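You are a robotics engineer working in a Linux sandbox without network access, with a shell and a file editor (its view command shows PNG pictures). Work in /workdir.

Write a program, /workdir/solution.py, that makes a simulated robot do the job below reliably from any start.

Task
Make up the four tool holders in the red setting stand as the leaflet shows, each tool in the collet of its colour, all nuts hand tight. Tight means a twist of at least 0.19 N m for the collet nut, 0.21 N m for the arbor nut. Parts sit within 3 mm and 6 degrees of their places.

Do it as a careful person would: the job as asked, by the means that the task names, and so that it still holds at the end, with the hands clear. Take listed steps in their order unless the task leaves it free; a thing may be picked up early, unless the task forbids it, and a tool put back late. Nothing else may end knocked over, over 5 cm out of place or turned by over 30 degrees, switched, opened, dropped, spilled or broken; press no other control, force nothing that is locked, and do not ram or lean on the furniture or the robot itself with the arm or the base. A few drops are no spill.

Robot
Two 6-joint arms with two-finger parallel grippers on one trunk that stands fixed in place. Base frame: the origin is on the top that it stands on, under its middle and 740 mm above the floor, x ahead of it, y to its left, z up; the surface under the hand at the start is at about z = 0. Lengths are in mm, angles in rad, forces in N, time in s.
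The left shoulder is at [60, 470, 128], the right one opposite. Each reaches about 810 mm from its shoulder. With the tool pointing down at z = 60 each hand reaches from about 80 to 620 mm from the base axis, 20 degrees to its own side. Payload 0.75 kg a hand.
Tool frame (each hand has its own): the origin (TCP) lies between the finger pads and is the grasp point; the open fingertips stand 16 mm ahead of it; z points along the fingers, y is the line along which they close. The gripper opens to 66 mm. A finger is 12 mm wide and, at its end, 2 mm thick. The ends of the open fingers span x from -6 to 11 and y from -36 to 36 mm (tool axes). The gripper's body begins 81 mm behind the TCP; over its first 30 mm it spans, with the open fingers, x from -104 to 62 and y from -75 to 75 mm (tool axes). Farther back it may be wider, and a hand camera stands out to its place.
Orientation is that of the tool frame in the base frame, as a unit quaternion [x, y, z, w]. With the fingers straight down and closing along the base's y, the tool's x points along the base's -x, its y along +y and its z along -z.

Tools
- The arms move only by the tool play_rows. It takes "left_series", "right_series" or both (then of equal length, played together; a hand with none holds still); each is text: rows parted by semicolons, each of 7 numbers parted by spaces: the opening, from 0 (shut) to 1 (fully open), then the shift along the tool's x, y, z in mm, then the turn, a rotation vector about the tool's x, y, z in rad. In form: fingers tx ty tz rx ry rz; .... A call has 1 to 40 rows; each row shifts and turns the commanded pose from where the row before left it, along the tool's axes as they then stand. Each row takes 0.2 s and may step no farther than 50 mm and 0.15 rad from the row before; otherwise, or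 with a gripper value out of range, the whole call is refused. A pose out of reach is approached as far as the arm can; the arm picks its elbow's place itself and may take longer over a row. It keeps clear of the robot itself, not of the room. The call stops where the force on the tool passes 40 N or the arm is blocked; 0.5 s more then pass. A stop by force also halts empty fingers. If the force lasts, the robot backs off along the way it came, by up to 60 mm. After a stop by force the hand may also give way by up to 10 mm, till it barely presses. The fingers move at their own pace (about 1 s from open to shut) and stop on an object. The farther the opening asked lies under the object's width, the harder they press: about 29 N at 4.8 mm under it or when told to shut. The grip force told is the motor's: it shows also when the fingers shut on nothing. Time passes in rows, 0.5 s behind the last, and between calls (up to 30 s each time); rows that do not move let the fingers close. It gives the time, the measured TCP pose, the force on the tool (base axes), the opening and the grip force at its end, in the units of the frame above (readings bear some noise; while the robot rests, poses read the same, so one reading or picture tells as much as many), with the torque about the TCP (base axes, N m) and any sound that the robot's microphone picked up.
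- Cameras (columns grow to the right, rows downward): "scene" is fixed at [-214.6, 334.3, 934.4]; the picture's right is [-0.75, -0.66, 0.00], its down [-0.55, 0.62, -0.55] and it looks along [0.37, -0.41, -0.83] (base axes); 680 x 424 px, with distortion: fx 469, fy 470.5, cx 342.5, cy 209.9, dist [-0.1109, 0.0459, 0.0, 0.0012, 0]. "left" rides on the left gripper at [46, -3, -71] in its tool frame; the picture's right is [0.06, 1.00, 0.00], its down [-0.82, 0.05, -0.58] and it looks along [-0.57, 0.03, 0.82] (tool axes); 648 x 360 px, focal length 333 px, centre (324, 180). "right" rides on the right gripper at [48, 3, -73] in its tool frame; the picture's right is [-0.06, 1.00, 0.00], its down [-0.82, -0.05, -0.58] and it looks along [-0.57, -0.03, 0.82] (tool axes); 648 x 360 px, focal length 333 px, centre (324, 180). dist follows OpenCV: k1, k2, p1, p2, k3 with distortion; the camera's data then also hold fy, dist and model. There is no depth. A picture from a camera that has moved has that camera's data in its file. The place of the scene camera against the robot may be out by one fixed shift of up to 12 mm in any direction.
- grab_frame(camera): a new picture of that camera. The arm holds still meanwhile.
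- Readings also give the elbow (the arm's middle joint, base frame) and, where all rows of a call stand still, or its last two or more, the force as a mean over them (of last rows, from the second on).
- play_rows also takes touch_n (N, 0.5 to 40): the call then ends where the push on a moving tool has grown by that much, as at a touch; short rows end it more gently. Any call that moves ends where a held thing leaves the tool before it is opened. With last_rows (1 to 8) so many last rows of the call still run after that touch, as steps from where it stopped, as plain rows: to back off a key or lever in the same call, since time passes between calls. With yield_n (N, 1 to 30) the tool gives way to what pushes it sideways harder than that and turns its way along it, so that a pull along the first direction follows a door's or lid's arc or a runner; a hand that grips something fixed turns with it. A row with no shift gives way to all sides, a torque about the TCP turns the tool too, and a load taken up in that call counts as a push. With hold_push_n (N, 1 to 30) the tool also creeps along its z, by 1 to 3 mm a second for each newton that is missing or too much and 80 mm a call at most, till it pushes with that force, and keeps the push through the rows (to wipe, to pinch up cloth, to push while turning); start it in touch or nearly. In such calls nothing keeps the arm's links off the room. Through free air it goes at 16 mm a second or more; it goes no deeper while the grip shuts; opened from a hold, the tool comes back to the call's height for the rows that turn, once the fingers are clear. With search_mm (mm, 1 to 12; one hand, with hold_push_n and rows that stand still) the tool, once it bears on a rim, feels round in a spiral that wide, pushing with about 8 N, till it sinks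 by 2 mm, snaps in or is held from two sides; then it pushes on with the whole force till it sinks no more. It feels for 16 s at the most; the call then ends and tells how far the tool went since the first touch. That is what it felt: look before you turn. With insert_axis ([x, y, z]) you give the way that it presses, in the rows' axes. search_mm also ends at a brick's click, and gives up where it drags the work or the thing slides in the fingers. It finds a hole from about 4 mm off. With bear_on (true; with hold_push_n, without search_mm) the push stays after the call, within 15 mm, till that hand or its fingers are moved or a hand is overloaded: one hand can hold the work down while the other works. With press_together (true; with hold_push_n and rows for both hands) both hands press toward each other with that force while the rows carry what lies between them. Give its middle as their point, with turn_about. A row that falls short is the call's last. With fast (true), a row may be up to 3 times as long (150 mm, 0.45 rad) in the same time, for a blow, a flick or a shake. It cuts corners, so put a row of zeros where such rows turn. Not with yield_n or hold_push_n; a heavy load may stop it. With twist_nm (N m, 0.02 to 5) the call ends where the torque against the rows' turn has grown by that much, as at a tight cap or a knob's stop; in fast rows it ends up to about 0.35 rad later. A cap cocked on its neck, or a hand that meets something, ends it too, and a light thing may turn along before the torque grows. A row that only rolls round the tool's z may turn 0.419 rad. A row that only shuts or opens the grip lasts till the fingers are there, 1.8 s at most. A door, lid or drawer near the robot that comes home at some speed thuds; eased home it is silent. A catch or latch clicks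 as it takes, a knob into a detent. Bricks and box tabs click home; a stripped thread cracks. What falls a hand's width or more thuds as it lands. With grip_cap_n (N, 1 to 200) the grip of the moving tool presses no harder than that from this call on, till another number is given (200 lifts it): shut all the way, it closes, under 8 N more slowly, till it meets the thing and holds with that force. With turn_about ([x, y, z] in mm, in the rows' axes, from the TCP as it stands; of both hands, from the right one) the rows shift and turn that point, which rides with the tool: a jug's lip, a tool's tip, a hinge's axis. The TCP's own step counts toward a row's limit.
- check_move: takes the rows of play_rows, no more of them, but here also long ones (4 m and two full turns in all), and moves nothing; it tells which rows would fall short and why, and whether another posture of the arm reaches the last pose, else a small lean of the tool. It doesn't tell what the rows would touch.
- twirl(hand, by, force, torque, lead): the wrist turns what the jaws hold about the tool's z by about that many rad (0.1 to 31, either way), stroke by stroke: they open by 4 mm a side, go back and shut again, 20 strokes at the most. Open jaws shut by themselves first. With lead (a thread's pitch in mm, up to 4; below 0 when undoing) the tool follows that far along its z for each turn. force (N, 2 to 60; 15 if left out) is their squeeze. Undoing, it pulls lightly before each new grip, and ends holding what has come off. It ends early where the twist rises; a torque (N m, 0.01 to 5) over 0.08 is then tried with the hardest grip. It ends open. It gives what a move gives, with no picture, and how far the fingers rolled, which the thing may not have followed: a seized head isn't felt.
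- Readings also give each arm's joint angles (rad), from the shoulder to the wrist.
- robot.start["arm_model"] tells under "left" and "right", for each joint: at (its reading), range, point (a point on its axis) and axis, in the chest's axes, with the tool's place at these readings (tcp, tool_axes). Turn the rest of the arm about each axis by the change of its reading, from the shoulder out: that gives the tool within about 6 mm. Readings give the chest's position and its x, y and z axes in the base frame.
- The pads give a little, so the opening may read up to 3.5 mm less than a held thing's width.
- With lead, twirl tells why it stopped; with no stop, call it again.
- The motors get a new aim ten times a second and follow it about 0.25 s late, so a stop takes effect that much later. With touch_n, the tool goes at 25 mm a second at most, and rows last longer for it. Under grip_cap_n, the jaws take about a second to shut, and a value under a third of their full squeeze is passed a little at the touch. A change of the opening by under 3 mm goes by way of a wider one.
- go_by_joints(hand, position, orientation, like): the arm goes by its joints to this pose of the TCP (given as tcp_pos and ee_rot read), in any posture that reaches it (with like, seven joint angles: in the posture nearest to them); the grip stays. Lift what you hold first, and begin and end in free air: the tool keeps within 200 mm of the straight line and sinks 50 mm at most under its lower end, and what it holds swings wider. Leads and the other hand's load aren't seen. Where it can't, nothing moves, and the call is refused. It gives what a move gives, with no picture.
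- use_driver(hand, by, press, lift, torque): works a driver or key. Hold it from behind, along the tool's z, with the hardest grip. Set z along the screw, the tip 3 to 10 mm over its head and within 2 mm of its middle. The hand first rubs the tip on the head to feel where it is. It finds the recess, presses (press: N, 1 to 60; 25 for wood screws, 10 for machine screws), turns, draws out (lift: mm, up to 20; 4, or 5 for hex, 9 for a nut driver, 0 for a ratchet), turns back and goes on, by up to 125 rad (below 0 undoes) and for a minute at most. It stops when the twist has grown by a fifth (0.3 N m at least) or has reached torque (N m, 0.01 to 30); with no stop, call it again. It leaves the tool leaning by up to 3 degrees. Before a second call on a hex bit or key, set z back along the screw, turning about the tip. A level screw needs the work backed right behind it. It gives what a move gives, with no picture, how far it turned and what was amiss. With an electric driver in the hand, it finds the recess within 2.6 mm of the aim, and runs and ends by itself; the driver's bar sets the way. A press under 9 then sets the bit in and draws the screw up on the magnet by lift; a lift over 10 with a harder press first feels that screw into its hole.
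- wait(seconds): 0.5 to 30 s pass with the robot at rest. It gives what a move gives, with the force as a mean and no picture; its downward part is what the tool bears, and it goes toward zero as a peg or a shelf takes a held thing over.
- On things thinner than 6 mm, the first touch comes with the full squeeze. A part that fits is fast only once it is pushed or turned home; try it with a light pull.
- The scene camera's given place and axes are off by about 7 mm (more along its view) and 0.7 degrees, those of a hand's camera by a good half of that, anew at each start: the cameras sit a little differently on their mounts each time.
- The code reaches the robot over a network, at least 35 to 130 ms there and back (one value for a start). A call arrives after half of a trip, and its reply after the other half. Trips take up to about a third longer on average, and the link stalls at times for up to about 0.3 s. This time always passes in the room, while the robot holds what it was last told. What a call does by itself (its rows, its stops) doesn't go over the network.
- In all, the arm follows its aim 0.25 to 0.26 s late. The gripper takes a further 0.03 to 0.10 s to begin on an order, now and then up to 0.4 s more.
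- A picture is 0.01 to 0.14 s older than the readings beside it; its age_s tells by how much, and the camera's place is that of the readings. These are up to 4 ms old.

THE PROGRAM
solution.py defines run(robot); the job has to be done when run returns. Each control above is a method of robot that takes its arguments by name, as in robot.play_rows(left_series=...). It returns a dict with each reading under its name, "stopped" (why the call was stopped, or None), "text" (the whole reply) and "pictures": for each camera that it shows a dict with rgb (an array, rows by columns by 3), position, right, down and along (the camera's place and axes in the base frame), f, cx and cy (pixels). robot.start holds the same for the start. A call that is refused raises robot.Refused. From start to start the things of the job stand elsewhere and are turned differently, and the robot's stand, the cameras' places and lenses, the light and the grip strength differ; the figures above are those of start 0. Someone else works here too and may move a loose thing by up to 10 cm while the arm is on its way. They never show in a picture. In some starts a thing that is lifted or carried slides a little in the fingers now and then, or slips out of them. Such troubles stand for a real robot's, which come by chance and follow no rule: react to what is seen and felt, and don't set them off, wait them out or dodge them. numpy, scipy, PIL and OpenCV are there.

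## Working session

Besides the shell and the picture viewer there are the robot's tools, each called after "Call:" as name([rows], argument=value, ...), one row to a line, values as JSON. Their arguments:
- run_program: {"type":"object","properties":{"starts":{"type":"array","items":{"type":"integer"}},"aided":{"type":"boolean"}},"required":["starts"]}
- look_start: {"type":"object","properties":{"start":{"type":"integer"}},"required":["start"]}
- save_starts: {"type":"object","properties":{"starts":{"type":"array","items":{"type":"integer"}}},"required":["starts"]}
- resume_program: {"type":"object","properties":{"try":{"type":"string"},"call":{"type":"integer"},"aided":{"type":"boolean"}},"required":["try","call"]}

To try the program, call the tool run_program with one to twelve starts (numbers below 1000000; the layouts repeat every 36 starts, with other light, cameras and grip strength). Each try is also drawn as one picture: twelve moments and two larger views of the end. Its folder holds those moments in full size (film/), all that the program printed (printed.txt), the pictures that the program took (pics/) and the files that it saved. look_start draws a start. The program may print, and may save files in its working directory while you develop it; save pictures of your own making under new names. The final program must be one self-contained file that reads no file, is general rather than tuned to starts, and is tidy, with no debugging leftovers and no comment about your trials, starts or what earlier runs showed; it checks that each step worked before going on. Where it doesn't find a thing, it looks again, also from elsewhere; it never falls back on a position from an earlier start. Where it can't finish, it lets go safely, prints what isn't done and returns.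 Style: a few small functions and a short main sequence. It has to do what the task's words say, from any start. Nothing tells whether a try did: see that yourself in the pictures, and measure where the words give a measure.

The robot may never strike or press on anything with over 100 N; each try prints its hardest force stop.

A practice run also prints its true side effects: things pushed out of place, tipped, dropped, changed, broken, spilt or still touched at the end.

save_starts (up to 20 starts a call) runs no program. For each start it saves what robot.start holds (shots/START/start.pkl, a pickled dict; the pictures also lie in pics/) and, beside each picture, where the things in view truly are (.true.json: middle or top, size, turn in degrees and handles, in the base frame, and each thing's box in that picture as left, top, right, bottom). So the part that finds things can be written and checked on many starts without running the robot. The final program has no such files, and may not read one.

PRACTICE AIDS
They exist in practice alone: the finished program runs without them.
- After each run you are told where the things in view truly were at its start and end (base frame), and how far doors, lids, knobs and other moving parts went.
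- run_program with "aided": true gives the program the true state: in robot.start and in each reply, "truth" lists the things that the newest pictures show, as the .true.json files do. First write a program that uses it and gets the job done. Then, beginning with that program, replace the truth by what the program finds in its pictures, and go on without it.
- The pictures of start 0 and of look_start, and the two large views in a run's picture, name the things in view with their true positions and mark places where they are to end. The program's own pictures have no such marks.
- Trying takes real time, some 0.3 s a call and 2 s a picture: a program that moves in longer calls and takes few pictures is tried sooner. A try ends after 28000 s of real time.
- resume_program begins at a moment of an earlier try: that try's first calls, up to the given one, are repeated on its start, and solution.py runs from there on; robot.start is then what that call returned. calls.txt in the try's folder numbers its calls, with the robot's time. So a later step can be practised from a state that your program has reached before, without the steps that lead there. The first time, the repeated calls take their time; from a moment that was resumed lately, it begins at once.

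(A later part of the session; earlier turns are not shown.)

```bash
cd /workdir && cat src/d_arm.py src/f_cell.py
```

```text
# ---------------------------------------------------------------- arms

UPPER_ARM, FOREARM, HAND = np.array([59.55, 0, 300.0]), 300.0, 199.9
ELBOW_SET = np.arctan2(UPPER_ARM[X], UPPER_ARM[Z])
# The joints stay in these ranges, clear of their stops, a straight elbow and a straight wrist.
JOINT_LOW = np.array([-2.2, -1.6, 0.42, -2.9, 0.2, -2.95])
JOINT_HIGH = np.array([2.2, 1.17, 2.9, 2.9, 2.14, 2.95])
# By friction each joint trails its command by so much, and by a share of its sag on top.
FRICTION, LOAD_FRICTION = np.array([0.004, 0.002, 0.007, 0.002, 0.002, 0.004]), np.array([0, 0.62, 0.15, 0, 0, 0])
STIFFNESS = np.array([43.0, 265.0, 227.0, 40.0, 37.0, 20.0])   # N m for each rad
OPEN = 66.0


def link_poses(joints):
    """Poses of the forearm and of the tool in the shoulder's frame."""
    q = np.moveaxis(joints, -1, 0)
    forearm = spin(Z, q[0]) @ spin(Y, q[1]) @ shift(UPPER_ARM) @ spin(Y, q[2])
    return forearm, forearm @ shift(FOREARM * UP) @ spin(Z, q[3]) @ spin(Y, q[4]) @ spin(Z, q[5]) @ shift(HAND * UP)


def joints_for(tool):
    """Joints for tool poses in the shoulder's frame; NaN where the wrist is out of reach."""
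    wrist = place(tool) - HAND * tool[..., :3, Z]
    out, upper = length(wrist[..., :2]), length(UPPER_ARM)
    cosine = (length(wrist) ** 2 - upper ** 2 - FOREARM ** 2) / (2 * upper * FOREARM)
    bend = np.arccos(np.where((np.abs(cosine) < 1) & (out > 90), cosine, np.nan))
    waist = np.arctan2(wrist[..., Y], wrist[..., X])
    lean = np.arctan2(out, wrist[..., Z]) - np.arctan2(FOREARM * np.sin(bend), upper + FOREARM * np.cos(bend))
    m = spin(Y, -lean - bend) @ spin(Z, -waist) @ tool
    return np.stack([waist, lean - ELBOW_SET, bend + ELBOW_SET, np.arctan2(m[..., 1, 2], m[..., 0, 2]),
                     np.arccos(np.clip(m[..., 2, 2], -1, 1)), np.arctan2(m[..., 2, 1], -m[..., 2, 0])], -1)


def sag(joints):
    """How far gravity pulls the joints beyond their commands."""
    q = np.moveaxis(joints, -1, 0)
    upper, fore = np.sin(q[1] + ELBOW_SET), np.sin(q[1] + q[2])
    pitch = np.cos(q[1] + q[2]) * np.cos(q[3]) * np.sin(q[4]) + fore * np.cos(q[4])
    return np.stack([0 * fore, 0.010 * upper + 0.009 * fore + 0.003 * pitch, 0.012 * fore + 0.004 * pitch,
                     0 * fore, 0.006 * pitch, 0 * fore], -1)


def sag_by_load(joints, middle):
    """How far each newton of a load at a point of the tool's frame pulls the joints."""
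    nudged = joints[..., None, :] + 0.001 * np.eye(7, 6)
    height = carried(link_poses(nudged)[1], middle[None])[..., 0, Z]
    return (height[..., 6:] - height[..., :6]) / STIFFNESS


def straight(start, end, step=12.0):
    """Poses from one to another along a line, the first left out."""
    twist = to_twist(inverse(start) @ end)
    count = int(max(length(twist[3:]) / step, length(twist[:3]) / 0.148)) + 1
    return start @ from_twist(np.linspace(0, 1, count + 1)[1:, None] * twist)


class Arm:
    """One arm with its gripper and camera. Poses and joints are the true ones, as far as the calibration knows them."""

    def __init__(self, robot, side):
        self.robot, self.side = robot, side
        self.sign = 1 if side == "left" else -1
        self.built_shoulder = np.add(robot.start["arm_model"][side]["point"][1], robot.start["chest position"])
        self.read(robot.start)
        picture = robot.start["pictures"][side]
        camera = shift(picture["position"])
        camera[:3, :3] = Rotation.from_matrix(np.transpose([picture["right"], picture["down"], picture["along"]])).as_matrix()
        self.built_mount = inverse(self.told) @ camera
        self.lens = Lens(picture)
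        self.set_errors(np.zeros(15))
        self.opening = OPEN
        self.held, self.in_hand, self.grip = None, None, None
        self.mishaps = np.zeros((0, 6))
        self.forget_command()

    def set_errors(self, errors):
        """Takes the joints' offsets (6), the twist of the camera on its mount (6) and the shoulder's shift (3)."""
        self.errors, self.offsets = errors, errors[:6]
        self.mount = self.built_mount @ from_twist(errors[6:12])
        self.base = shift(self.built_shoulder + errors[12:])

    def read(self, reply):
        self.angles = reply[self.side + "_joint angles"]
        self.reading = np.delete(self.angles, 2) * [-self.sign, 1, 1, -self.sign, 1, -self.sign]
        self.told = shift(reply[self.side + "_tcp_pos"])
        self.told[:3, :3] = Rotation.from_quat(reply[self.side + "_ee_rot"]).as_matrix()
        self.gap, self.torque = reply[self.side + "_finger_gap"], np.array(reply[self.side + "_ft_torque"])
        return reply

    def sag(self, joints):
        if self.held is None:
            return sag(joints)
        return sag(joints) + WEIGHTS.get(self.held.name, 0.5) * sag_by_load(joints, self.held.at(self.in_hand).centre)

    def friction(self, joints):
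        return FRICTION + LOAD_FRICTION * np.abs(self.sag(joints))

    def take(self, thing, in_hand):
        """Notes what the hand holds from now on, if anything."""
        before = self.sag(self.reading)
        self.held, self.in_hand = thing, in_hand
        self.bias = self.bias + before - self.sag(self.reading)

    def forget_command(self):
        """After a stop or a push the robot's command is about the one that holds the arm where it is."""
        self.command_known, self.bias = False, -self.sag(self.reading)
        self.command = self.reading + self.bias

    def renew_command(self):
        """Gives the robot a known command that holds the arm where it is. This needs free air around the hand."""
        command = self.reading - self.sag(self.reading)
        goal = self.told @ inverse(link_poses(self.reading)[1]) @ link_poses(command)[1]
        with suppress(self.robot.Refused):
            self.read(self.robot.go_by_joints(hand=self.side, position=place(goal).tolist(), like=list(self.angles),
                                              orientation=Rotation.from_matrix(goal[:3, :3]).as_quat().tolist()))
            self.command, self.command_known, self.bias = command, True, -self.sag(self.reading)

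    def holds(self):
        """Whether the fingers are shut on something as wide as their grip expects."""
        return self.opening == 0 and self.grip.width - 5.5 < self.gap < self.grip.width + 3

    @property
    def load(self):
        """The held part, where it is now."""
        return self.held.at(self.tool @ self.in_hand)

    @property
    def joints(self):
        return self.reading + self.offsets

    @property
    def tool(self):
        return self.tool_at(self.joints)

    def tool_at(self, joints):
        return self.base @ link_poses(joints)[1]

    def solve(self, tool, margin=0.0):
        """Joints for tool poses; NaN where they cannot be reached with a margin."""
        joints = joints_for(inverse(self.base) @ tool)
        reading = joints - self.offsets
        return np.where(((reading > JOINT_LOW + margin) & (reading < JOINT_HIGH - margin)).all(-1)[..., None], joints, np.nan)

    def row(self, step=np.zeros(6)):
        return " ".join(f"{value:.5f}" for value in (self.opening / OPEN, *step[3:], *step[:3]))

    def rows(self, poses):
        return [self.row(step) for step in to_twist(inverse(poses[:-1]) @ poses[1:])]

    def commanded_poses(self, commands):
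        """Poses that lead through commanded joints in steps that are small enough for a row."""
        poses = [link_poses(self.command)[1]]
        for pose in link_poses(commands)[1]:
            poses.extend(straight(poses[-1], pose, 49.0))
        return np.array(poses)

    def allowed(self, poses):
        """Whether the robot finds the way through commanded poses in reach and clear of its own body."""
        rows = self.rows(poses[np.unique(np.linspace(0, len(poses) - 1, 41).astype(int))])
        try:
            return "every row is in reach" in self.robot.check_move(**{self.side + "_series": ";".join(rows)})["text"]
        except self.robot.Refused:
            return False

    def play(self, rows, **options):
        """Plays rows and tells whether they were stopped or fell short."""
        for first in range(0, len(rows), 40):
            try:
                reply = self.read(self.robot.play_rows(**{self.side + "_series": ";".join(rows[first:first + 40])}, **options))
            except self.robot.Refused as refusal:
                self.forget_command()
                raise Trouble("a move of the %s arm was refused" % self.side) from refusal
            if reply["stopped"] or "out of reach" in reply["text"]:
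                self.forget_command()
                return True
        if "hold_push_n" in options:
            self.forget_command()
        return False

    def commands_for(self, path):
        """Commands that take the arm through joints, leading each joint by its friction."""
        path = np.vstack([self.joints, path]) - self.offsets
        leads = [np.clip((self.command - self.reading - self.bias) / self.friction(self.reading), -1, 1)]
        for step in np.diff(path, axis=0):
            leads.append(np.where(np.abs(step) > 0.001, np.sign(step), leads[-1]))
        return (path + self.bias + self.sag(self.reading) - self.sag(path) + leads * self.friction(path))[1:], leads[-1]

    def follow(self, path, free=True):
        """Moves through joints and tells whether it got there. In free air the joints' pull is learned anew."""
        start, (commands, lead) = self.reading, self.commands_for(path)
        poses = self.commanded_poses(commands)
        if not self.allowed(poses) or self.play(self.rows(poses)):
            self.mishaps = np.vstack([self.mishaps, path[-1]])
            return False
        self.command = commands[-1]
        if np.abs(self.command - self.reading).max() > 0.25:
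            self.forget_command()
            return False
        self.bias = self.bias + self.sag(start) - self.sag(self.reading)
        lag, friction = self.command - self.reading, self.friction(self.reading)
        if free:
            moved = ((self.reading - start) * lead > 0.002) | (np.abs(self.reading - start) > 0.03)
            self.bias = np.clip(np.where(moved, (self.bias + lag - lead * friction) / 2, self.bias), lag - friction, lag + friction)
        return True

    def shunned(self, joints):
        """A cost for postures near those at which something went wrong."""
        return 8 * np.exp(-(length(joints[:, None] - self.mishaps) / 0.3) ** 2).sum(1)

    def look(self):
        picture = self.robot.grab_frame(camera=self.side)["pictures"][self.side]
        return View(self, np.ascontiguousarray(picture["rgb"]), self.reading, self.gap)

    def roll(self, angle, step=0.4, **options):
        """Turns the tool about its own axis. Tells whether it was stopped."""
        count = int(abs(angle) / step) + 1
        self.command = self.command + angle * np.eye(6)[5]
        return self.play([self.row(np.r_[0, 0, angle / count, 0, 0, 0])] * count, **options)

    def set_opening(self, opening):
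        self.opening = float(np.clip(opening, 0, OPEN))
        self.play([self.row()])

    def release(self, opening):
        """Opens the fingers, once the arm neither presses nor pulls."""
        poses = self.commanded_poses((self.reading + self.bias)[None])
        self.command = self.reading + self.bias
        self.play(self.rows(poses))
        self.set_opening(opening)


# ---------------------------------------------------------------- the work cell

PARKED = np.array([0.0, -0.55, 1.45, 0.0, 1.75, 0.0])
TRUNK = disc(0, 0, 55, 900)


class Cell:
    """What is known of the table: the fixtures, the parts and the room that is not known to be free."""

    def __init__(self, robot):
        self.arms = [Arm(robot, "left"), Arm(robot, "right")]
        self.stations = {arm: view_stations(arm) for arm in self.arms}
        self.stand, self.board, self.sightings = None, None, []
        self.pots = [Thing("pot", POT, None) for _ in range(4)]
        self.rack_pots, self.sockets, self.slabs, self.things = [], [], [], []
        self.surveyed, self.last_seen, self.searches = False, {}, dict.fromkeys(KINDS, 0)
        self.vain_tries = []
        self.chance = np.random.default_rng(0)

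    def set_stand(self, pose):
        self.stand = pose
        for number, pot in enumerate(self.pots):
            pot.pose = None if pose is None else pose @ shift([0, (1.5 - number) * POT_PITCH, 0])

    def around(self, without=()):
        """All solids whose place is known."""
        solids = self.pots + self.rack_pots + self.sockets + self.things
        return [thing for thing in solids if thing.pose is not None and thing not in without]

    def column(self, point, without=()):
        """The upright solids that stand over or under a point."""
        return [thing for thing in self.around(without) if thing.axis[Z] > 0.95 and length((place(thing.pose) - point)[:2]) < 12]

    def berths(self, name):
        """Places at which a part may stand in or on something. A holder may also hang between two pots of the rack."""
        berths = [place(pot.pose) + (SEATED[name] + KEY_HEIGHT * (name in HOLDERS)) * UP for pot in self.pots]
        if name in HOLDERS:
            berths += [place(a.pose + b.pose) / 2 + RACK_POT.top * UP for a, b in combinations_with_replacement(self.rack_pots, 2)]
        return berths + [place(hole.pose) for hole in self.sockets if name in CUTTERS]

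    def loose(self, names):
        return [thing for thing in self.things if thing.name in names and not thing.fitted and thing.pose is not None]

    def missing(self, name):
        return KINDS[name].count - sum(thing.name == name for thing in self.things)

    def on_board(self, points):
        if self.board is None:
            return np.zeros(len(points), bool)
        return (np.abs(carried(inverse(self.board), points)[:, :2]) < BOARD_SIZE / 2).all(1)

    def support(self, point):
        return BOARD_TOP * self.on_board(point[None])[0]

    def forget(self, thing, point):
        """Notes that a part is no longer where it was, but likely near a point."""
        self.things.remove(thing)
        self.last_seen[thing.name], self.searches[thing.name] = point, 0

    def tries_at(self, thing):
        """How often it was tried in vain to take a part from where this one is."""
        return sum(length(point - thing.centre) < 25 for point in self.vain_tries)

    def unseen(self):
        """Points on top of the room that something unknown may take up."""
        points = grid(span(-100, 800, 4), span(-800, 800, 4), [170])
        if self.surveyed:
            points[:, Z] = max([40] + [kind.solid.top + 10 for kind in KINDS.values() if self.missing(kind.name)])
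        else:
            points[points[:, X] > 450, Z] = 290
        return points

    def heights(self, without=(), cautious=False, floor=-np.inf):
        shoulders = [disc(*place(arm.base)[:2], radius, height) for arm in self.arms for radius, height in ((105, 90), (88, 170))]
        points = [TRUNK, *shoulders, *self.slabs] + ([self.unseen()] if cautious else [])
        return shared_heights(np.vstack(points + [thing.skin() for thing in self.around(without)]).tobytes(), floor)

    def parked(self, arm):
        return np.abs(arm.joints - PARKED)[:3].max() < 0.25

    def park(self, arm):
        if not self.parked(arm):
            travel(arm, self.heights(cautious=True), np.r_[PARKED[:5], np.clip(arm.joints[5], -1.5, 1.5)])

    def move(self, arm, joints, pace=1.0):
        """Takes an arm to the joints, once the other one is parked."""
        self.park(self.arms[arm is self.arms[0]])
        travel(arm, self.heights(cautious=True), joints, pace)

    def room_to_open(self, arm, joints):
        return self.heights().clearance(carried(arm.tool_at(joints[None]), finger_points(OPEN)))[0] >= 5

    def look_from(self, arm, joints, narrow=OPEN):
        """A view from the joints. The fingers open wide for it, but only where they have room."""
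        opening = OPEN if self.room_to_open(arm, joints) else narrow
        arm.opening = opening if self.room_to_open(arm, arm.joints) else min(arm.opening, opening)
        self.move(arm, joints)
        if arm.opening != opening:
            arm.set_opening(opening)
        return arm.look()


def view_stations(arm):
    """A spread of joints at which the arm's camera looks down on the table."""
    rng = np.random.default_rng(1)
    count = 30000
    eye = rng.uniform([0, -150, 240], [560, 750, 480], (count, 3)) * [1, arm.sign, 1]
    along = unit(np.c_[rng.normal(0, 0.5, (count, 2)), -np.ones(count)])
    joints = arm.solve(pointing(eye, along) @ spin(Z, rng.uniform(-np.pi, np.pi, count)) @ inverse(arm.mount))
    return joints[(np.abs(joints[:, 3]) < 1.3) & (np.abs(joints[:, 0]) < 1.7)][:2500]


def coverage(arm, joints, points, border=25):
    """For each of the joints, which points the camera would show, and from how far."""
    seen = carried(inverse(arm.tool_at(joints) @ arm.mount), points)
    free = cv2.erode(arm.lens.between_fingers(arm.mount, OPEN).astype(np.uint8), np.ones((border, border), np.uint8))
    return lookup(free, arm.lens.project(seen)) > 0, length(seen)


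def free_stations(cell, arm):
    stations = cell.stations[arm]
    return stations[arm_clearance(arm, cell.heights(cautious=True), stations, OPEN) >= 25]


def effort(arm, joints):
    """Rough time that the arm needs to get to the joints."""
    return (np.abs(joints - arm.joints) * [2, 1.5, 1.5, 1.4, 1.4, 1.4]).max(-1)


def viewpoints(cell, arm, thing, elevation):
    """Joints from which an arm's camera shows a thing well, near to some elevation, and the cost of each."""
    reach, rise, bearing, roll = grid([130, 170, 230], np.radians([30, 45, 60, 80]), circle(16), circle(8)).T
    toward = -np.c_[np.cos(rise) * np.cos(bearing), np.cos(rise) * np.sin(bearing), np.sin(rise)]
    cameras = pointing(thing.centre - (reach + thing.solid.bound)[:, None] * toward, toward) @ spin(Z, roll) @ spin(X, -0.3)
    joints = arm.solve(cameras @ inverse(arm.mount), 0.05)
    cost = reach / 40 + 4 * np.abs(rise - elevation) + 3 * np.abs(toward @ thing.axis) * (abs(thing.axis[Z]) < 0.7) + np.abs(joints[:, 3])
    reached = np.isfinite(cost)
    joints, cost, points = joints[reached], cost[reached], thing.skin()[::len(thing.solid.skin) // 40]
    if len(joints):
        heights = cell.heights([thing, *cell.column(place(thing.pose))])
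        hidden = np.array([heights.hides(eye, points + 3 * UP) for eye in place(cameras[reached])])
        cost += 12 * np.mean(hidden | ~coverage(arm, joints, points)[0], axis=1) + arm.shunned(joints)
        cost += np.where(arm_clearance(arm, cell.heights(cautious=True), joints, OPEN) < 25, np.inf, 0)
    return joints[np.isfinite(cost)], cost[np.isfinite(cost)]


def look_at(cell, arms, thing, elevation, earlier=()):
    """A good view of a thing by the best placed of some arms, from another side than the earlier views."""
    options = []
    for arm in arms:
        joints, cost = viewpoints(cell, arm, thing, elevation)
        bearings = unit(place(arm.tool_at(joints) @ arm.mount) - thing.centre)
        cost += 1.5 * length(joints - arm.joints) + sum(20 * np.maximum(bearings @ unit(view.eye - thing.centre) - 0.6, 0) for view in earlier)
        options += [(cost.min(), arm, joints[cost.argmin()])] if len(cost) else []
    if not options:
        raise Trouble("no camera can get to the %s" % thing.name)
    _, arm, joints = min(options, key=lambda option: option[0])
    return cell.look_from(arm, joints)


# ---------------------------------------------------------------- calibration on the stand

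def guess_stand(view):
    """The pose of the stand that best explains the red in a view, and how well it does (0 to 1)."""
    red = view.mask("red")
    solid = np.minimum.reduce([cv2.blur(view.plan(red * view.free, height), (19, 19)) for height in (35, 55, 80)])
    options = grid(span(150, 450, 4), span(-350, 350, 4), np.radians(span(-24, 24, 3)))
    pots = options[:, None, :2] + POT_PITCH * np.arange(-1.5, 2)[:, None] * np.c_[-np.sin(options[:, 2]), np.cos(options[:, 2])][:, None]
    values = solid[plan_cells(pots)]
    score = (values.mean(1) + values.min(1)) / 2
    x, y, yaw = options[score.argmax()]
    return shift([x, y, 0]) @ spin(Z, yaw), score.max()


def aligned_to_red(view, stand, pots, most=70):
    """The stand's pose, swung about the camera till its outline covers the red in the picture."""
    expected = np.zeros((HEIGHT + 2 * most, WIDTH + 2 * most), np.float32)
    for pot in pots:
        cv2.fillConvexPoly(expected, cv2.convexHull((view.project(pot.skin()[::7]) + most).astype(np.int32)), 1)
    match = cv2.matchTemplate(expected, (2 * view.mask("red") - 1) * view.free, cv2.TM_CCORR)
    down, right = (most - np.array(np.unravel_index(match.argmax(), match.shape))) / view.arm.lens.focal
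    return view.pose @ spin(Y, right) @ spin(X, -down) @ inverse(view.pose) @ stand


def sight_stand(cell, view, guess):
    """Measures the stand from the camera and, if that worked, corrects the calibration with it."""
    pots = [pot.at(guess @ inverse(cell.stand) @ pot.pose) for pot in cell.pots]
    start = aligned_to_red(view, guess, pots)
    pots = [pot.at(start @ inverse(guess) @ pot.pose) for pot in pots]
    pose, information, share = fit_edges([view], pots, [], start, doubt_of(0.08, 25), (14, 9, 6, 4, 2.5, 2))
    if share < 0.45:
        return False
    cell.sightings.append((view.arm, view.reading, inverse(view.pose) @ pose, np.linalg.inv(information + 1e-4 * np.eye(6))))
    adjust_calibration(cell)
    return True


def adjust_calibration(cell):
    """Fits both arms' errors and the stand's place to all sightings."""
    usual = np.tile(np.r_[[0.035] * 6, [0.007] * 3, [6.0] * 3, [1.0] * 3], 2)
    groups = []
    for arm in cell.arms:
        own = [sighting[1:] for sighting in cell.sightings if sighting[0] is arm]
        if own:
            readings, seen, doubts = map(np.array, zip(*own))
            ahead = arm.tool_at(readings + arm.offsets) @ arm.mount @ seen
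            nudges = [to_twist(inverse(ahead) @ arm.tool_at(readings + arm.offsets + nudge) @ arm.mount @ seen) for nudge in 0.0007 * np.eye(6)]
            doubts = doubts + np.einsum("kni,knj->nij", nudges, nudges) + doubt_of(0.0005, 0.15)
            groups.append((arm, readings, inverse(seen), np.linalg.inv(np.linalg.cholesky(doubts))))

    def misfit(values):
        for number, arm in enumerate(cell.arms):
            arm.set_errors(values[15 * number:15 * number + 15])
        cell.set_stand(shift([*values[30:32], 0]) @ spin(Z, values[32]))
        misses = [values[:30] / usual]
        for arm, readings, unseen, whiten in groups:
            twists = to_twist(unseen @ inverse(arm.tool_at(readings + arm.offsets) @ arm.mount) @ cell.stand)
            miss = np.einsum("nij,nj->ni", whiten, twists)
            misses.append((miss / (1 + (miss ** 2).sum(1, keepdims=True) / 50) ** 0.35).ravel())
        return np.concatenate(misses)

    start = np.r_[cell.arms[0].errors, cell.arms[1].errors, place(cell.stand)[:2], np.arctan2(cell.stand[1, 0], cell.stand[0, 0])]
    misfit(least_squares(misfit, start, x_scale=np.r_[usual, 20, 20, 0.05], max_nfev=40, ftol=1e-5).x)


def first_sight(cell, arm):
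    """Finds the stand with an arm that is not calibrated yet."""
    stations, guess, known = free_stations(cell, arm), cell.stand, cell.stand
    for _ in range(10):
        if guess is None:
            wanted = grid([230, 300, 370], span(-330, 330, 30), [50])
        else:
            wanted = carried(guess, grid([-50, 50], span(-180, 180, 30), [15, 85]))
        shown, distance = coverage(arm, stations, wanted)
        steep = place(arm.tool_at(stations) @ arm.mount)[:, 2:] / distance
        best = np.argmax((shown * steep).mean(1) - distance.mean(1) / 1000 - effort(arm, stations) / 100)
        view = cell.look_from(arm, stations[best])
        stations = stations[length(stations - stations[best]) > 0.6]
        arm.lens.balance([view])
        guess, score = guess_stand(view)
        cell.set_stand(guess if known is None else known)
        if score > 0.45 and sight_stand(cell, view, guess):
            return view
        cell.set_stand(known)
        guess = guess if score > 0.3 and known is None else known
    raise Trouble("the %s camera does not find the stand" % arm.side)


def calibrate(cell, arm, count=10):
    """Looks at the stand from postures that differ as much as possible. Returns the views."""
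    views = [first_sight(cell, arm)]
    stations, tried = free_stations(cell, arm), [arm.joints]
    while len(views) < count:
        if len(tried) > 2 * count:
            raise Trouble("the %s arm cannot be calibrated" % arm.side)
        shown, distance = coverage(arm, stations, np.vstack([pot.skin()[::300] for pot in cell.pots]))
        novelty = np.min([length((stations - joints) * [2, 1.5, 1.5, 1, 1.2, 0.5]) for joints in tried], axis=0)
        worth = np.minimum(novelty, 0.5 * len(views) + 0.3) * np.minimum(shown.mean(1), 0.8) ** 2 / distance.mean(1)
        tried.append(stations[np.argmax(worth / (1 + effort(arm, stations) / 15))])
        with suppress(Trouble):
            view = cell.look_from(arm, tried[-1])
            if sight_stand(cell, view, cell.stand):
                views.append(view)
    arm.lens.balance(views)
    return views


# ---------------------------------------------------------------- survey

TABLE_MIDDLE, TABLE_REACH = np.array([340, -40]), np.array([380, 780])
TABLE_POINTS = grid(span(0, 700, 35), span(-780, 660, 35), [20])


def well_seen(arm, joints, points, farthest=520):
    """For each of the joints, which points the camera shows from near enough and from above."""
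    shown, distance = coverage(arm, joints, points, 41)
    height = place(arm.tool_at(joints) @ arm.mount)[:, 2:] - points[:, Z]
    return shown & (distance < farthest) & (height > 0.62 * distance)


def sweep(cell, arm, points, worth, least, farthest=520):
    """Yields views of the points, the most rewarding first, while any promises more than the least worth."""
    stations = cell.chance.permutation(free_stations(cell, arm))[:700]
    seen = well_seen(arm, stations, points, farthest)
    while True:
        heights, gains = cell.heights(), seen @ worth / (1 + effort(arm, stations) / 12)
        best = np.argsort(-gains)[:25]
        clear = [seen[k] & ~heights.hides(place(arm.tool_at(stations[k]) @ arm.mount), points) for k in best]
        choice = np.argmax([gains[k] * (c @ worth) / (seen[k] @ worth + 1e-9) for k, c in zip(best, clear)])
        if clear[choice] @ worth < least:
            return
        worth[clear[choice]] *= 0.15
        seen[best[choice]] = False
        with suppress(Trouble):
            yield cell.look_from(arm, stations[best[choice]])
```

```bash
cd /workdir && cat src/i_plan.py && sed -n 1,226p src/e_room.py | grep -n "def " 
```

```text
# ---------------------------------------------------------------- planning a move

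class Grip:
    """A way to hold a part: at a height of its axis, with the tool tilted from that axis and drawn back by some depth."""

    def __init__(self, height, width, tilt, depth, cost, about=Y):
        self.height, self.width, self.tilt, self.cost = height, width, tilt, cost
        self.in_hand = shift([1.2, 0, depth]) @ spin(about, np.pi + tilt) @ shift(-height * UP)


def grips(height, width, tilts, depths=(0,), cost=0.0):
    """Grips with the tool tilted either way; those with the camera beneath the hand see less and cost more."""
    return [Grip(height, width, np.radians(side * tilt), depth, cost + min(tilt, 90) / 30 + depth / 4 + 3 * (30 < side * tilt < 90))
            for tilt in tilts for side in ((1, -1) if tilt else (1,)) for depth in depths]


def end_grips(width, depths):
    """Grips from end to end, for a short part on its side."""
    return [Grip(width / 2, width, tilt, depth, 6, about=X) for tilt in (-np.pi / 2, np.pi / 2) for depth in depths]


SLIGHT, STEEP, ACROSS = (0, 12, 24), (40, 50, 60, 70, 80, 90), (60, 75, 90, 105, 120, 135)
SLANT, OVER = (35, 45, 55), (125, 135, 145)   # these set a fallen part upright, a quarter turn at a time
HOLDER_GRIPS = (grips(10, 45, STEEP, (0, 8)) + grips(10, 45, (105, 120, 135), (0, 8))
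                + grips(-16, 28, ACROSS, (0, 8), 9) + grips(-34, 23, ACROSS, (0, 8), 14))
COLLET_GRIPS = (grips(31, 25, SLIGHT + (36, 48)) + grips(26, 25, (45, 60, 75, 90), (8,), 2)
                + grips(26, 25, (35, 45), (11,), 3) + grips(16, 23, (105,) + OVER, (11,), 4) + end_grips(34, (10,))
                + grips(7, 20.5, (125, 135), (11,), 10))


def cutter_grips(height, width):
    """Grips on a standing cutter, and those with the very fingertips for one that lies."""
    return (grips(height, width, SLIGHT + (36, 48, 60)) + grips(62, width, (75, 90), (17.5 - width / 2,))
            + grips(62, width, (60, 105), (20 - width / 2,), 2))


def ring_grips(height, width, thickness, side_height, side_depth):
    """Grips on a ring that lies flat, and those for one on its side."""
    return (grips(height, width, SLIGHT) + grips(side_height, width, SLANT, (side_depth,), 4)
            + grips(side_height - 3, width, (75, 100), (8,), 4) + end_grips(thickness, (0.45 * width,)))


GRIPS = {
    "chuck": grips(44, 32, SLIGHT) + HOLDER_GRIPS + grips(36, 32, ACROSS, (0, 8), 4),
    "arbor": grips(31.5, 35, SLIGHT, (11,), -2.5) + HOLDER_GRIPS + grips(48, 16, ACROSS, (0, 8), 8),
    **dict.fromkeys(COLLETS, COLLET_GRIPS),
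    "drill": cutter_grips(74, 8), "reamer": cutter_grips(76, 10), "end mill": cutter_grips(68, 12),
    "collet nut": ring_grips(20, 42, 22, 14, 8) + grips(8, 42, OVER, (8,), 4),
    "spacer": ring_grips(19, 30, 16, 11, 10), "brush": ring_grips(19, 55, 14, 10, 11),
    "washer": ring_grips(18.5, 36, 9, 7.5, 14), "arbor nut": ring_grips(20, 30, 14, 10, 11),
}


SLIDE = 12.0   # room for a cutter that has slid in the fingers unseen


class Place:
    """A pose at which a part is taken or let go, with what it goes into or onto there and the room around."""

    def __init__(self, cell, thing, pose, least_rise):
        there = thing.at(pose)
        self.pose, self.name, self.foot = pose, thing.name, there.foot
        self.column = cell.column(place(pose), [thing]) if pose[Z, Z] > 0.95 else []
        self.mouth = max([other.top() - there.underside() for other in self.column], default=0.0)
        self.rise = max(least_rise, self.mouth + 12 + KEY_HEIGHT * (thing.name in HOLDERS) + SLIDE * (thing.name in CUTTERS))
        self.heights = cell.heights([thing, *self.column], floor=1 + cell.support(there.centre))


class Stance:
    """How an arm stands to take or give a part: the tool there and above, the opening, and a cost for the risk."""

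    def __init__(self, arm, grip, tool, hover, opening, cost):
        self.arm, self.grip, self.tool, self.hover, self.opening, self.cost = arm, grip, tool, hover, opening, cost

    def move_by(self, motion):
        self.tool, self.hover = motion @ self.tool, motion @ self.hover

    def raised(self, height):
        """The tool on its way down from above, when it is still so high."""
        share = min(1.0, height / (self.hover[Z, 3] - self.tool[Z, 3]))
        return self.tool @ from_twist(share * to_twist(inverse(self.tool) @ self.hover))


def hovers(arm, tools, where, margin):
    """Tool poses above the given ones and their joints. Where the arm's reach ends, they lean a little about the part's foot."""
    poses = shift(where.rise * UP) @ tools
    joints = arm.solve(poses, margin)
    across = np.cross(unit((where.foot - place(arm.base)) * [1, 1, 0]), UP)
    for lean in (0.1, 0.2) if where.name not in CUTTERS else ():
        short = np.isnan(joints[:, 0])
        poses[short] = from_twist(np.r_[lean * across, where.foot + where.rise * UP]) @ shift(-where.foot) @ tools[short]
        joints[short] = arm.solve(poses[short], margin)
    return poses, joints


def awkwardness(arm, joints):
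    """A cost for postures near earlier mishaps or near the arm's own foot."""
    joints = np.nan_to_num(joints)
    return arm.shunned(joints) + np.interp(foot_gap(arm, joints), [-6, 2, 8, 20], [99, 8, 2, 0])


def body_risk(arm, heights, joints):
    return np.interp(heights.clearance(body_points(arm, joints)), [0, 2.5, 5, 10, 15, 25], [99, 9, 4, 1.5, 0.5, 0])


def finger_risk(heights, tools, opening):
    return np.interp(heights.clearance(carried(tools, finger_points(opening))), [-2.5, 0, 2.5, 5, 10], [99, 7, 3, 1, 0])


def stance(arm, grip, where, in_hand=None, prefer=lambda joints: 0.1 * np.abs(joints[:, 5])):
    """The best way round a part's axis to hold it at a place, or None."""
    tools = where.pose @ spin(Z, circle(48)) @ inverse(grip.in_hand if in_hand is None else in_hand)
    margin = 0.1 if in_hand is None else 0.03
    joints = arm.solve(tools, margin)
    reached = ~np.isnan(joints[:, 0]) & (np.abs(tools[:, Z, Y]) < 0.45) & (tools[:, Z, Z] < 0.1)
    if not reached.any():
        return None
    tools, joints = tools[reached], joints[reached]
    above, above_joints = hovers(arm, tools, where, 0.7 * margin)
    cost = grip.cost + 6 * np.abs(tools[:, Z, Y]) + 0.3 * np.abs(joints[:, 3]) + prefer(joints) + 10 * length(above[:, :3, Z] - tools[:, :3, Z])
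    cost += WEIGHTS.get(where.name, 0.5) * np.maximum(length((place(tools) - place(arm.base))[:, :2]) - 540, 0) / 90
    cost += awkwardness(arm, joints) + awkwardness(arm, above_joints) + body_risk(arm, where.heights, joints)
    cost += np.where(np.abs(above_joints - joints).max(1) < 0.8, 0, 99)
    openings = np.minimum(grip.width + np.array([16, 7]), OPEN)
    costs = cost + [finger_risk(where.heights, tools, opening) for opening in openings] + [[0], [1.5]]
    wide, best = np.unravel_index(costs.argmin(), costs.shape)
    return Stance(arm, grip, tools[best], above[best], openings[wide], costs.min()) if costs.min() < 99 else None


def stances(where, ways):
    """The stances at a place for ways of holding, these being pairs of arm and grip."""
    return {way: found for way in ways if (found := stance(*way, where))}


def cheapest(first, second):
    """The cost and the way of holding that serve two places best."""
    return min([(first[way].cost + second[way].cost, way) for way in first if way in second], key=lambda entry: entry[0], default=(np.inf, None))


def table_spots(cell, thing, count):
    """Roomy spots on the table that lie well apart, those between the arms first."""
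    spots = grid(span(120, 420, 10), span(-560, 560, 10), [0])
    heights = cell.heights([thing])
    room = cv2.distanceTransform((heights.layers[..., 0] < 1).astype(np.uint8), cv2.DIST_L2, 3)[heights.cells(spots)] * heights.CELL
    needed = 70 if thing.name in HOLDERS + CUTTERS else thing.solid.radius + 22
    farthest = np.max([length(spots - place(arm.base)) for arm in cell.arms], axis=0)
    worth, chosen = np.where(room > 0.7 * needed, 6 * np.minimum(room, needed + 10) - farthest, -np.inf), []
    while len(chosen) < count and np.isfinite(worth.max()):
        chosen.append(spots[worth.argmax()])
        worth[length(spots - chosen[-1]) < needed] = -np.inf
    return chosen


def resting_poses(cell, thing):
    """Poses in which a part can wait for another grip or for the other arm."""
    spots = table_spots(cell, thing, 5)
    if thing.name in CUTTERS:
        holes = [other for other in cell.things if other.fitted and other.name in COLLETS] + cell.sockets
        poses = [hole.pose for hole in holes
                 if hole.solid.start[0, 0] > thing.solid.radius and not any(part.name in CUTTERS for part in cell.column(hole.centre))]
    elif thing.name in HOLDERS:
        poses = [pot.pose @ shift(LET_GO[thing.name] * UP) for pot in cell.pots if cell.column(pot.centre) == [pot]]
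    else:
        poses = list(map(shift, spots))
    if thing.name in HOLDERS or thing.pose is not None and thing.axis[Z] < 0.7:
        for spot in spots[:4]:
            poses += list(shift(spot + thing.solid.radius * UP) @ spin(Z, circle(8)) @ spin(Y, np.pi / 2) @ shift(-thing.solid.middle * UP))
    return poses


def stopovers(cell, thing, ways):
    """Yields the places at which a part can wait, each with the stances there."""
    for pose in resting_poses(cell, thing):
        rest = Place(cell, thing, pose, 45)
        if rest.column or rest.heights.clearance(thing.at(pose).skin()[None] + 2 * UP)[0] >= 10:
            yield rest, stances(rest, [way for way in ways if fit_for_pot(thing, way[1]) or not rest.column])


def likeliest(cell, *found):
    """Of the stances at some places, the ways of holding that are easiest for each arm."""
    return list(dict.fromkeys(way for there in found for arm in cell.arms
                              for way in sorted([way for way in there if way[0] is arm], key=lambda way: there[way].cost)[:6]))


def plan_move(cell, thing, pot):
    """The next move of a part toward its pot: the cost of the whole way, the stance to take it, and where it goes."""
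    ways = ways_to_hold(cell, thing)
    goal = Place(cell, thing, pot.pose @ shift(LET_GO[thing.name] * UP), 25)
    takes = stances(Place(cell, thing, thing.pose, 55), ways)
    gives = stances(goal, [way for way in ways if fit_for_pot(thing, way[1])])
    stages = [(goal, gives, 0.0)]   # each with the cost from there on
    if takes and cheapest(takes, gives)[0] > 12:
        rests = list(stopovers(cell, thing, likeliest(cell, takes, gives) if thing.name in HOLDERS else ways))
        for _ in range(2):
            stages[1:] = [(rest, there, 3 + min(cheapest(there, later)[0] + cost for _, later, cost in stages)) for rest, there in rests]
    plans = []
    for where, there, onward in stages:
        cost, way = cheapest(takes, there)
        plans.append((cost + min(onward, cell.chance.uniform(70, 90) - 20 * where.pose[Z, Z]), takes.get(way), where))
    return min(plans, key=lambda plan: plan[0])


def pushing_tools(thing, way):
    """Poses of the hand, leaning in many ways, with the fingertips just behind the middle or the rear end of a thing.

    They push low, or else high up, where a round thing leaves more room. Also gives a cost for each.
    """
    skin, side = thing.skin() - thing.centre, np.cross(UP, way)
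    rear = -np.sign(way @ thing.axis) * (thing.solid.top - thing.solid.middle) * (side @ thing.axis)
    tips, costs = [], []
    for aside, level, gap in grid([0, rear], np.array([0.4, -0.4]) * skin[:, Z].min(), [4, 12]):
        met = skin[(np.abs(skin @ side - aside) < 8) & (skin[:, Z] > level - 3)]
        tips.append(thing.centre + ((met @ way).min(initial=0) - gap) * way + aside * side + level * UP)
        costs.append(5.0 * (level > 0) if np.any(met[:, Z] > level + 4) else 99)
    spot, bearing, lean, roll = grid(range(len(tips)), circle(8), [0.1, 0.4, 0.7, 1.0], circle(12)).T
    spot = spot.astype(int)
    return shift(np.array(tips)[spot]) @ spin(Z, bearing) @ spin(Y, np.pi - lean) @ spin(Z, roll) @ shift(-16 * UP), np.array(costs)[spot]


def from_feet(cell, point):
    return min(length(point - place(arm.base)) for arm in cell.arms)


def shoves(cell, thing, distance, fork):
    """Yields ways to push a part to where it is easier to take: the cost, the stance behind it, and the push."""
    support, offset = cell.support(thing.centre), thing.centre[:2] - TABLE_MIDDLE
    before, after, fixtures = (cell.heights(without, floor=support + 1) for without in ([], [thing], cell.loose(KINDS)))
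    core = thing.centre + 0.85 * (thing.skin()[::10] - thing.centre) + (2 + thing.solid.radius / 10) * UP
    for way in spin(Z, circle(16) + cell.chance.uniform(0, 0.4))[:, :3, X]:
        room = fixtures.clearance(carried(shift(span(15, distance, 10)[:, None] * way), core))
        outward = np.any(np.abs(offset + distance * way[:2]) > np.maximum(TABLE_REACH - [50, 90], np.abs(offset) + 1))
        if outward or room.min() < 0:
            continue
        (tools, costs), push = pushing_tools(thing, way), shift(distance * way)
        for arm in cell.arms:
            start, end, above = (arm.solve(motion @ tools, 0.05) for motion in (np.eye(4), push, shift(55 * UP)))
            cost = costs + finger_risk(before, tools, fork) + 3 * (1 + tools[:, Z, Z]) + 8 * np.abs(tools[:, :3, Y] @ way) * (fork > 0)
            usable = (np.abs(np.c_[end - start, above - start]) < 0.8).all(1) & (cost < 35)
            if usable.any():
                poses, cost = tools[usable], cost[usable] + 0.3 * np.abs(start[usable, 3])
                cost += sum(awkwardness(arm, joints[usable]) + body_risk(arm, before, joints[usable]) for joints in (start, end, above))
                cost += sum(finger_risk(after, shift(part * distance * way) @ poses, fork) for part in (0.3, 0.6, 1))
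                if cost.min() < 35:
                    pushed = thing.at(shift((distance - 8) * way) @ thing.pose)
                    takes = stances(Place(cell, thing, pushed.pose, 55), ways_to_hold(cell, thing))
                    then = min([take.cost for take in takes.values()], default=130 - min(from_feet(cell, pushed.centre), 300) / 10 - distance / 4)
                    tool = poses[cost.argmin()]
                    yield (cost.min() + then - 4 * abs(way @ thing.axis) - room[-1] / 4,
                           Stance(arm, None, tool, shift(55 * UP) @ tool, fork, cost.min()), push)


def plan_shove(cell, thing):
    """The stance and the push that free a part: a long push with the fingers as a fork, or else a shorter one with shut fingers.

    The more often it has been tried, the more the choice is left to chance.
    """
    options = []
    for distance, fork in (40 + thing.solid.bound / 1.5, min(thing.solid.radius, 12)), (50, 0), (38, 0), (25, 0):
        if not any(cost < 65 for cost, _, _ in options):
            options += shoves(cell, thing, distance, fork)
    if options:
        return min(options, key=lambda option: option[0] + 6 * (cell.tries_at(thing) - 1) * cell.chance.random())[1:]
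    if cell.tries_at(thing) > 3:
        cell.forget(thing, thing.centre)
    raise Trouble("there is no way to take the %s" % thing.name)


def ways_to_hold(cell, thing):
    return [(arm, grip) for arm in cell.arms for grip in GRIPS[thing.name]]


def fit_for_pot(thing, grip):
    """Whether a grip leaves free the end of the part that goes in first."""
    most_tilt = 0 if thing.name in NUTS else 1 if thing.name in EITHER_WAY_UP else np.pi
    return grip.height > 0 and abs(grip.tilt) <= most_tilt


3:def box(low, high, step=15):
17:def finger_points(opening):
30:    def __init__(self, points, floor=-np.inf):
42:    def cells(self, points):
46:    def top(self, points):
49:    def clearance(self, points):
54:    def hides(self, eye, points):
61:def shared_heights(packed_points, floor):
65:def disc(x, y, radius, height):
70:def body_points(arm, joints):
75:def arm_clearance(arm, heights, joints, opening, load=np.zeros((0, 3))):
82:def foot_gap(arm, joints):
88:def wrist_radius(joints):
93:def joint_line(corners, step=0.04):
97:def paced(path, pace):
106:def raised(arm, joints, rise):
115:def ways(arm, goal):
130:def steered(arm, joints, point, goals):
140:def low_ways(arm, goal):
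151:def carrying_cost(arm, path):
157:def routes(arm, heights, goal):
178:def travel(arm, heights, goal, pace=1.0):
192:def glide(arm, goal, step=15.0, free=True):
202:def settle(arm, goal, tolerance=1.0, point=np.zeros(3), step=15.0):
218:def descend(arm):
```

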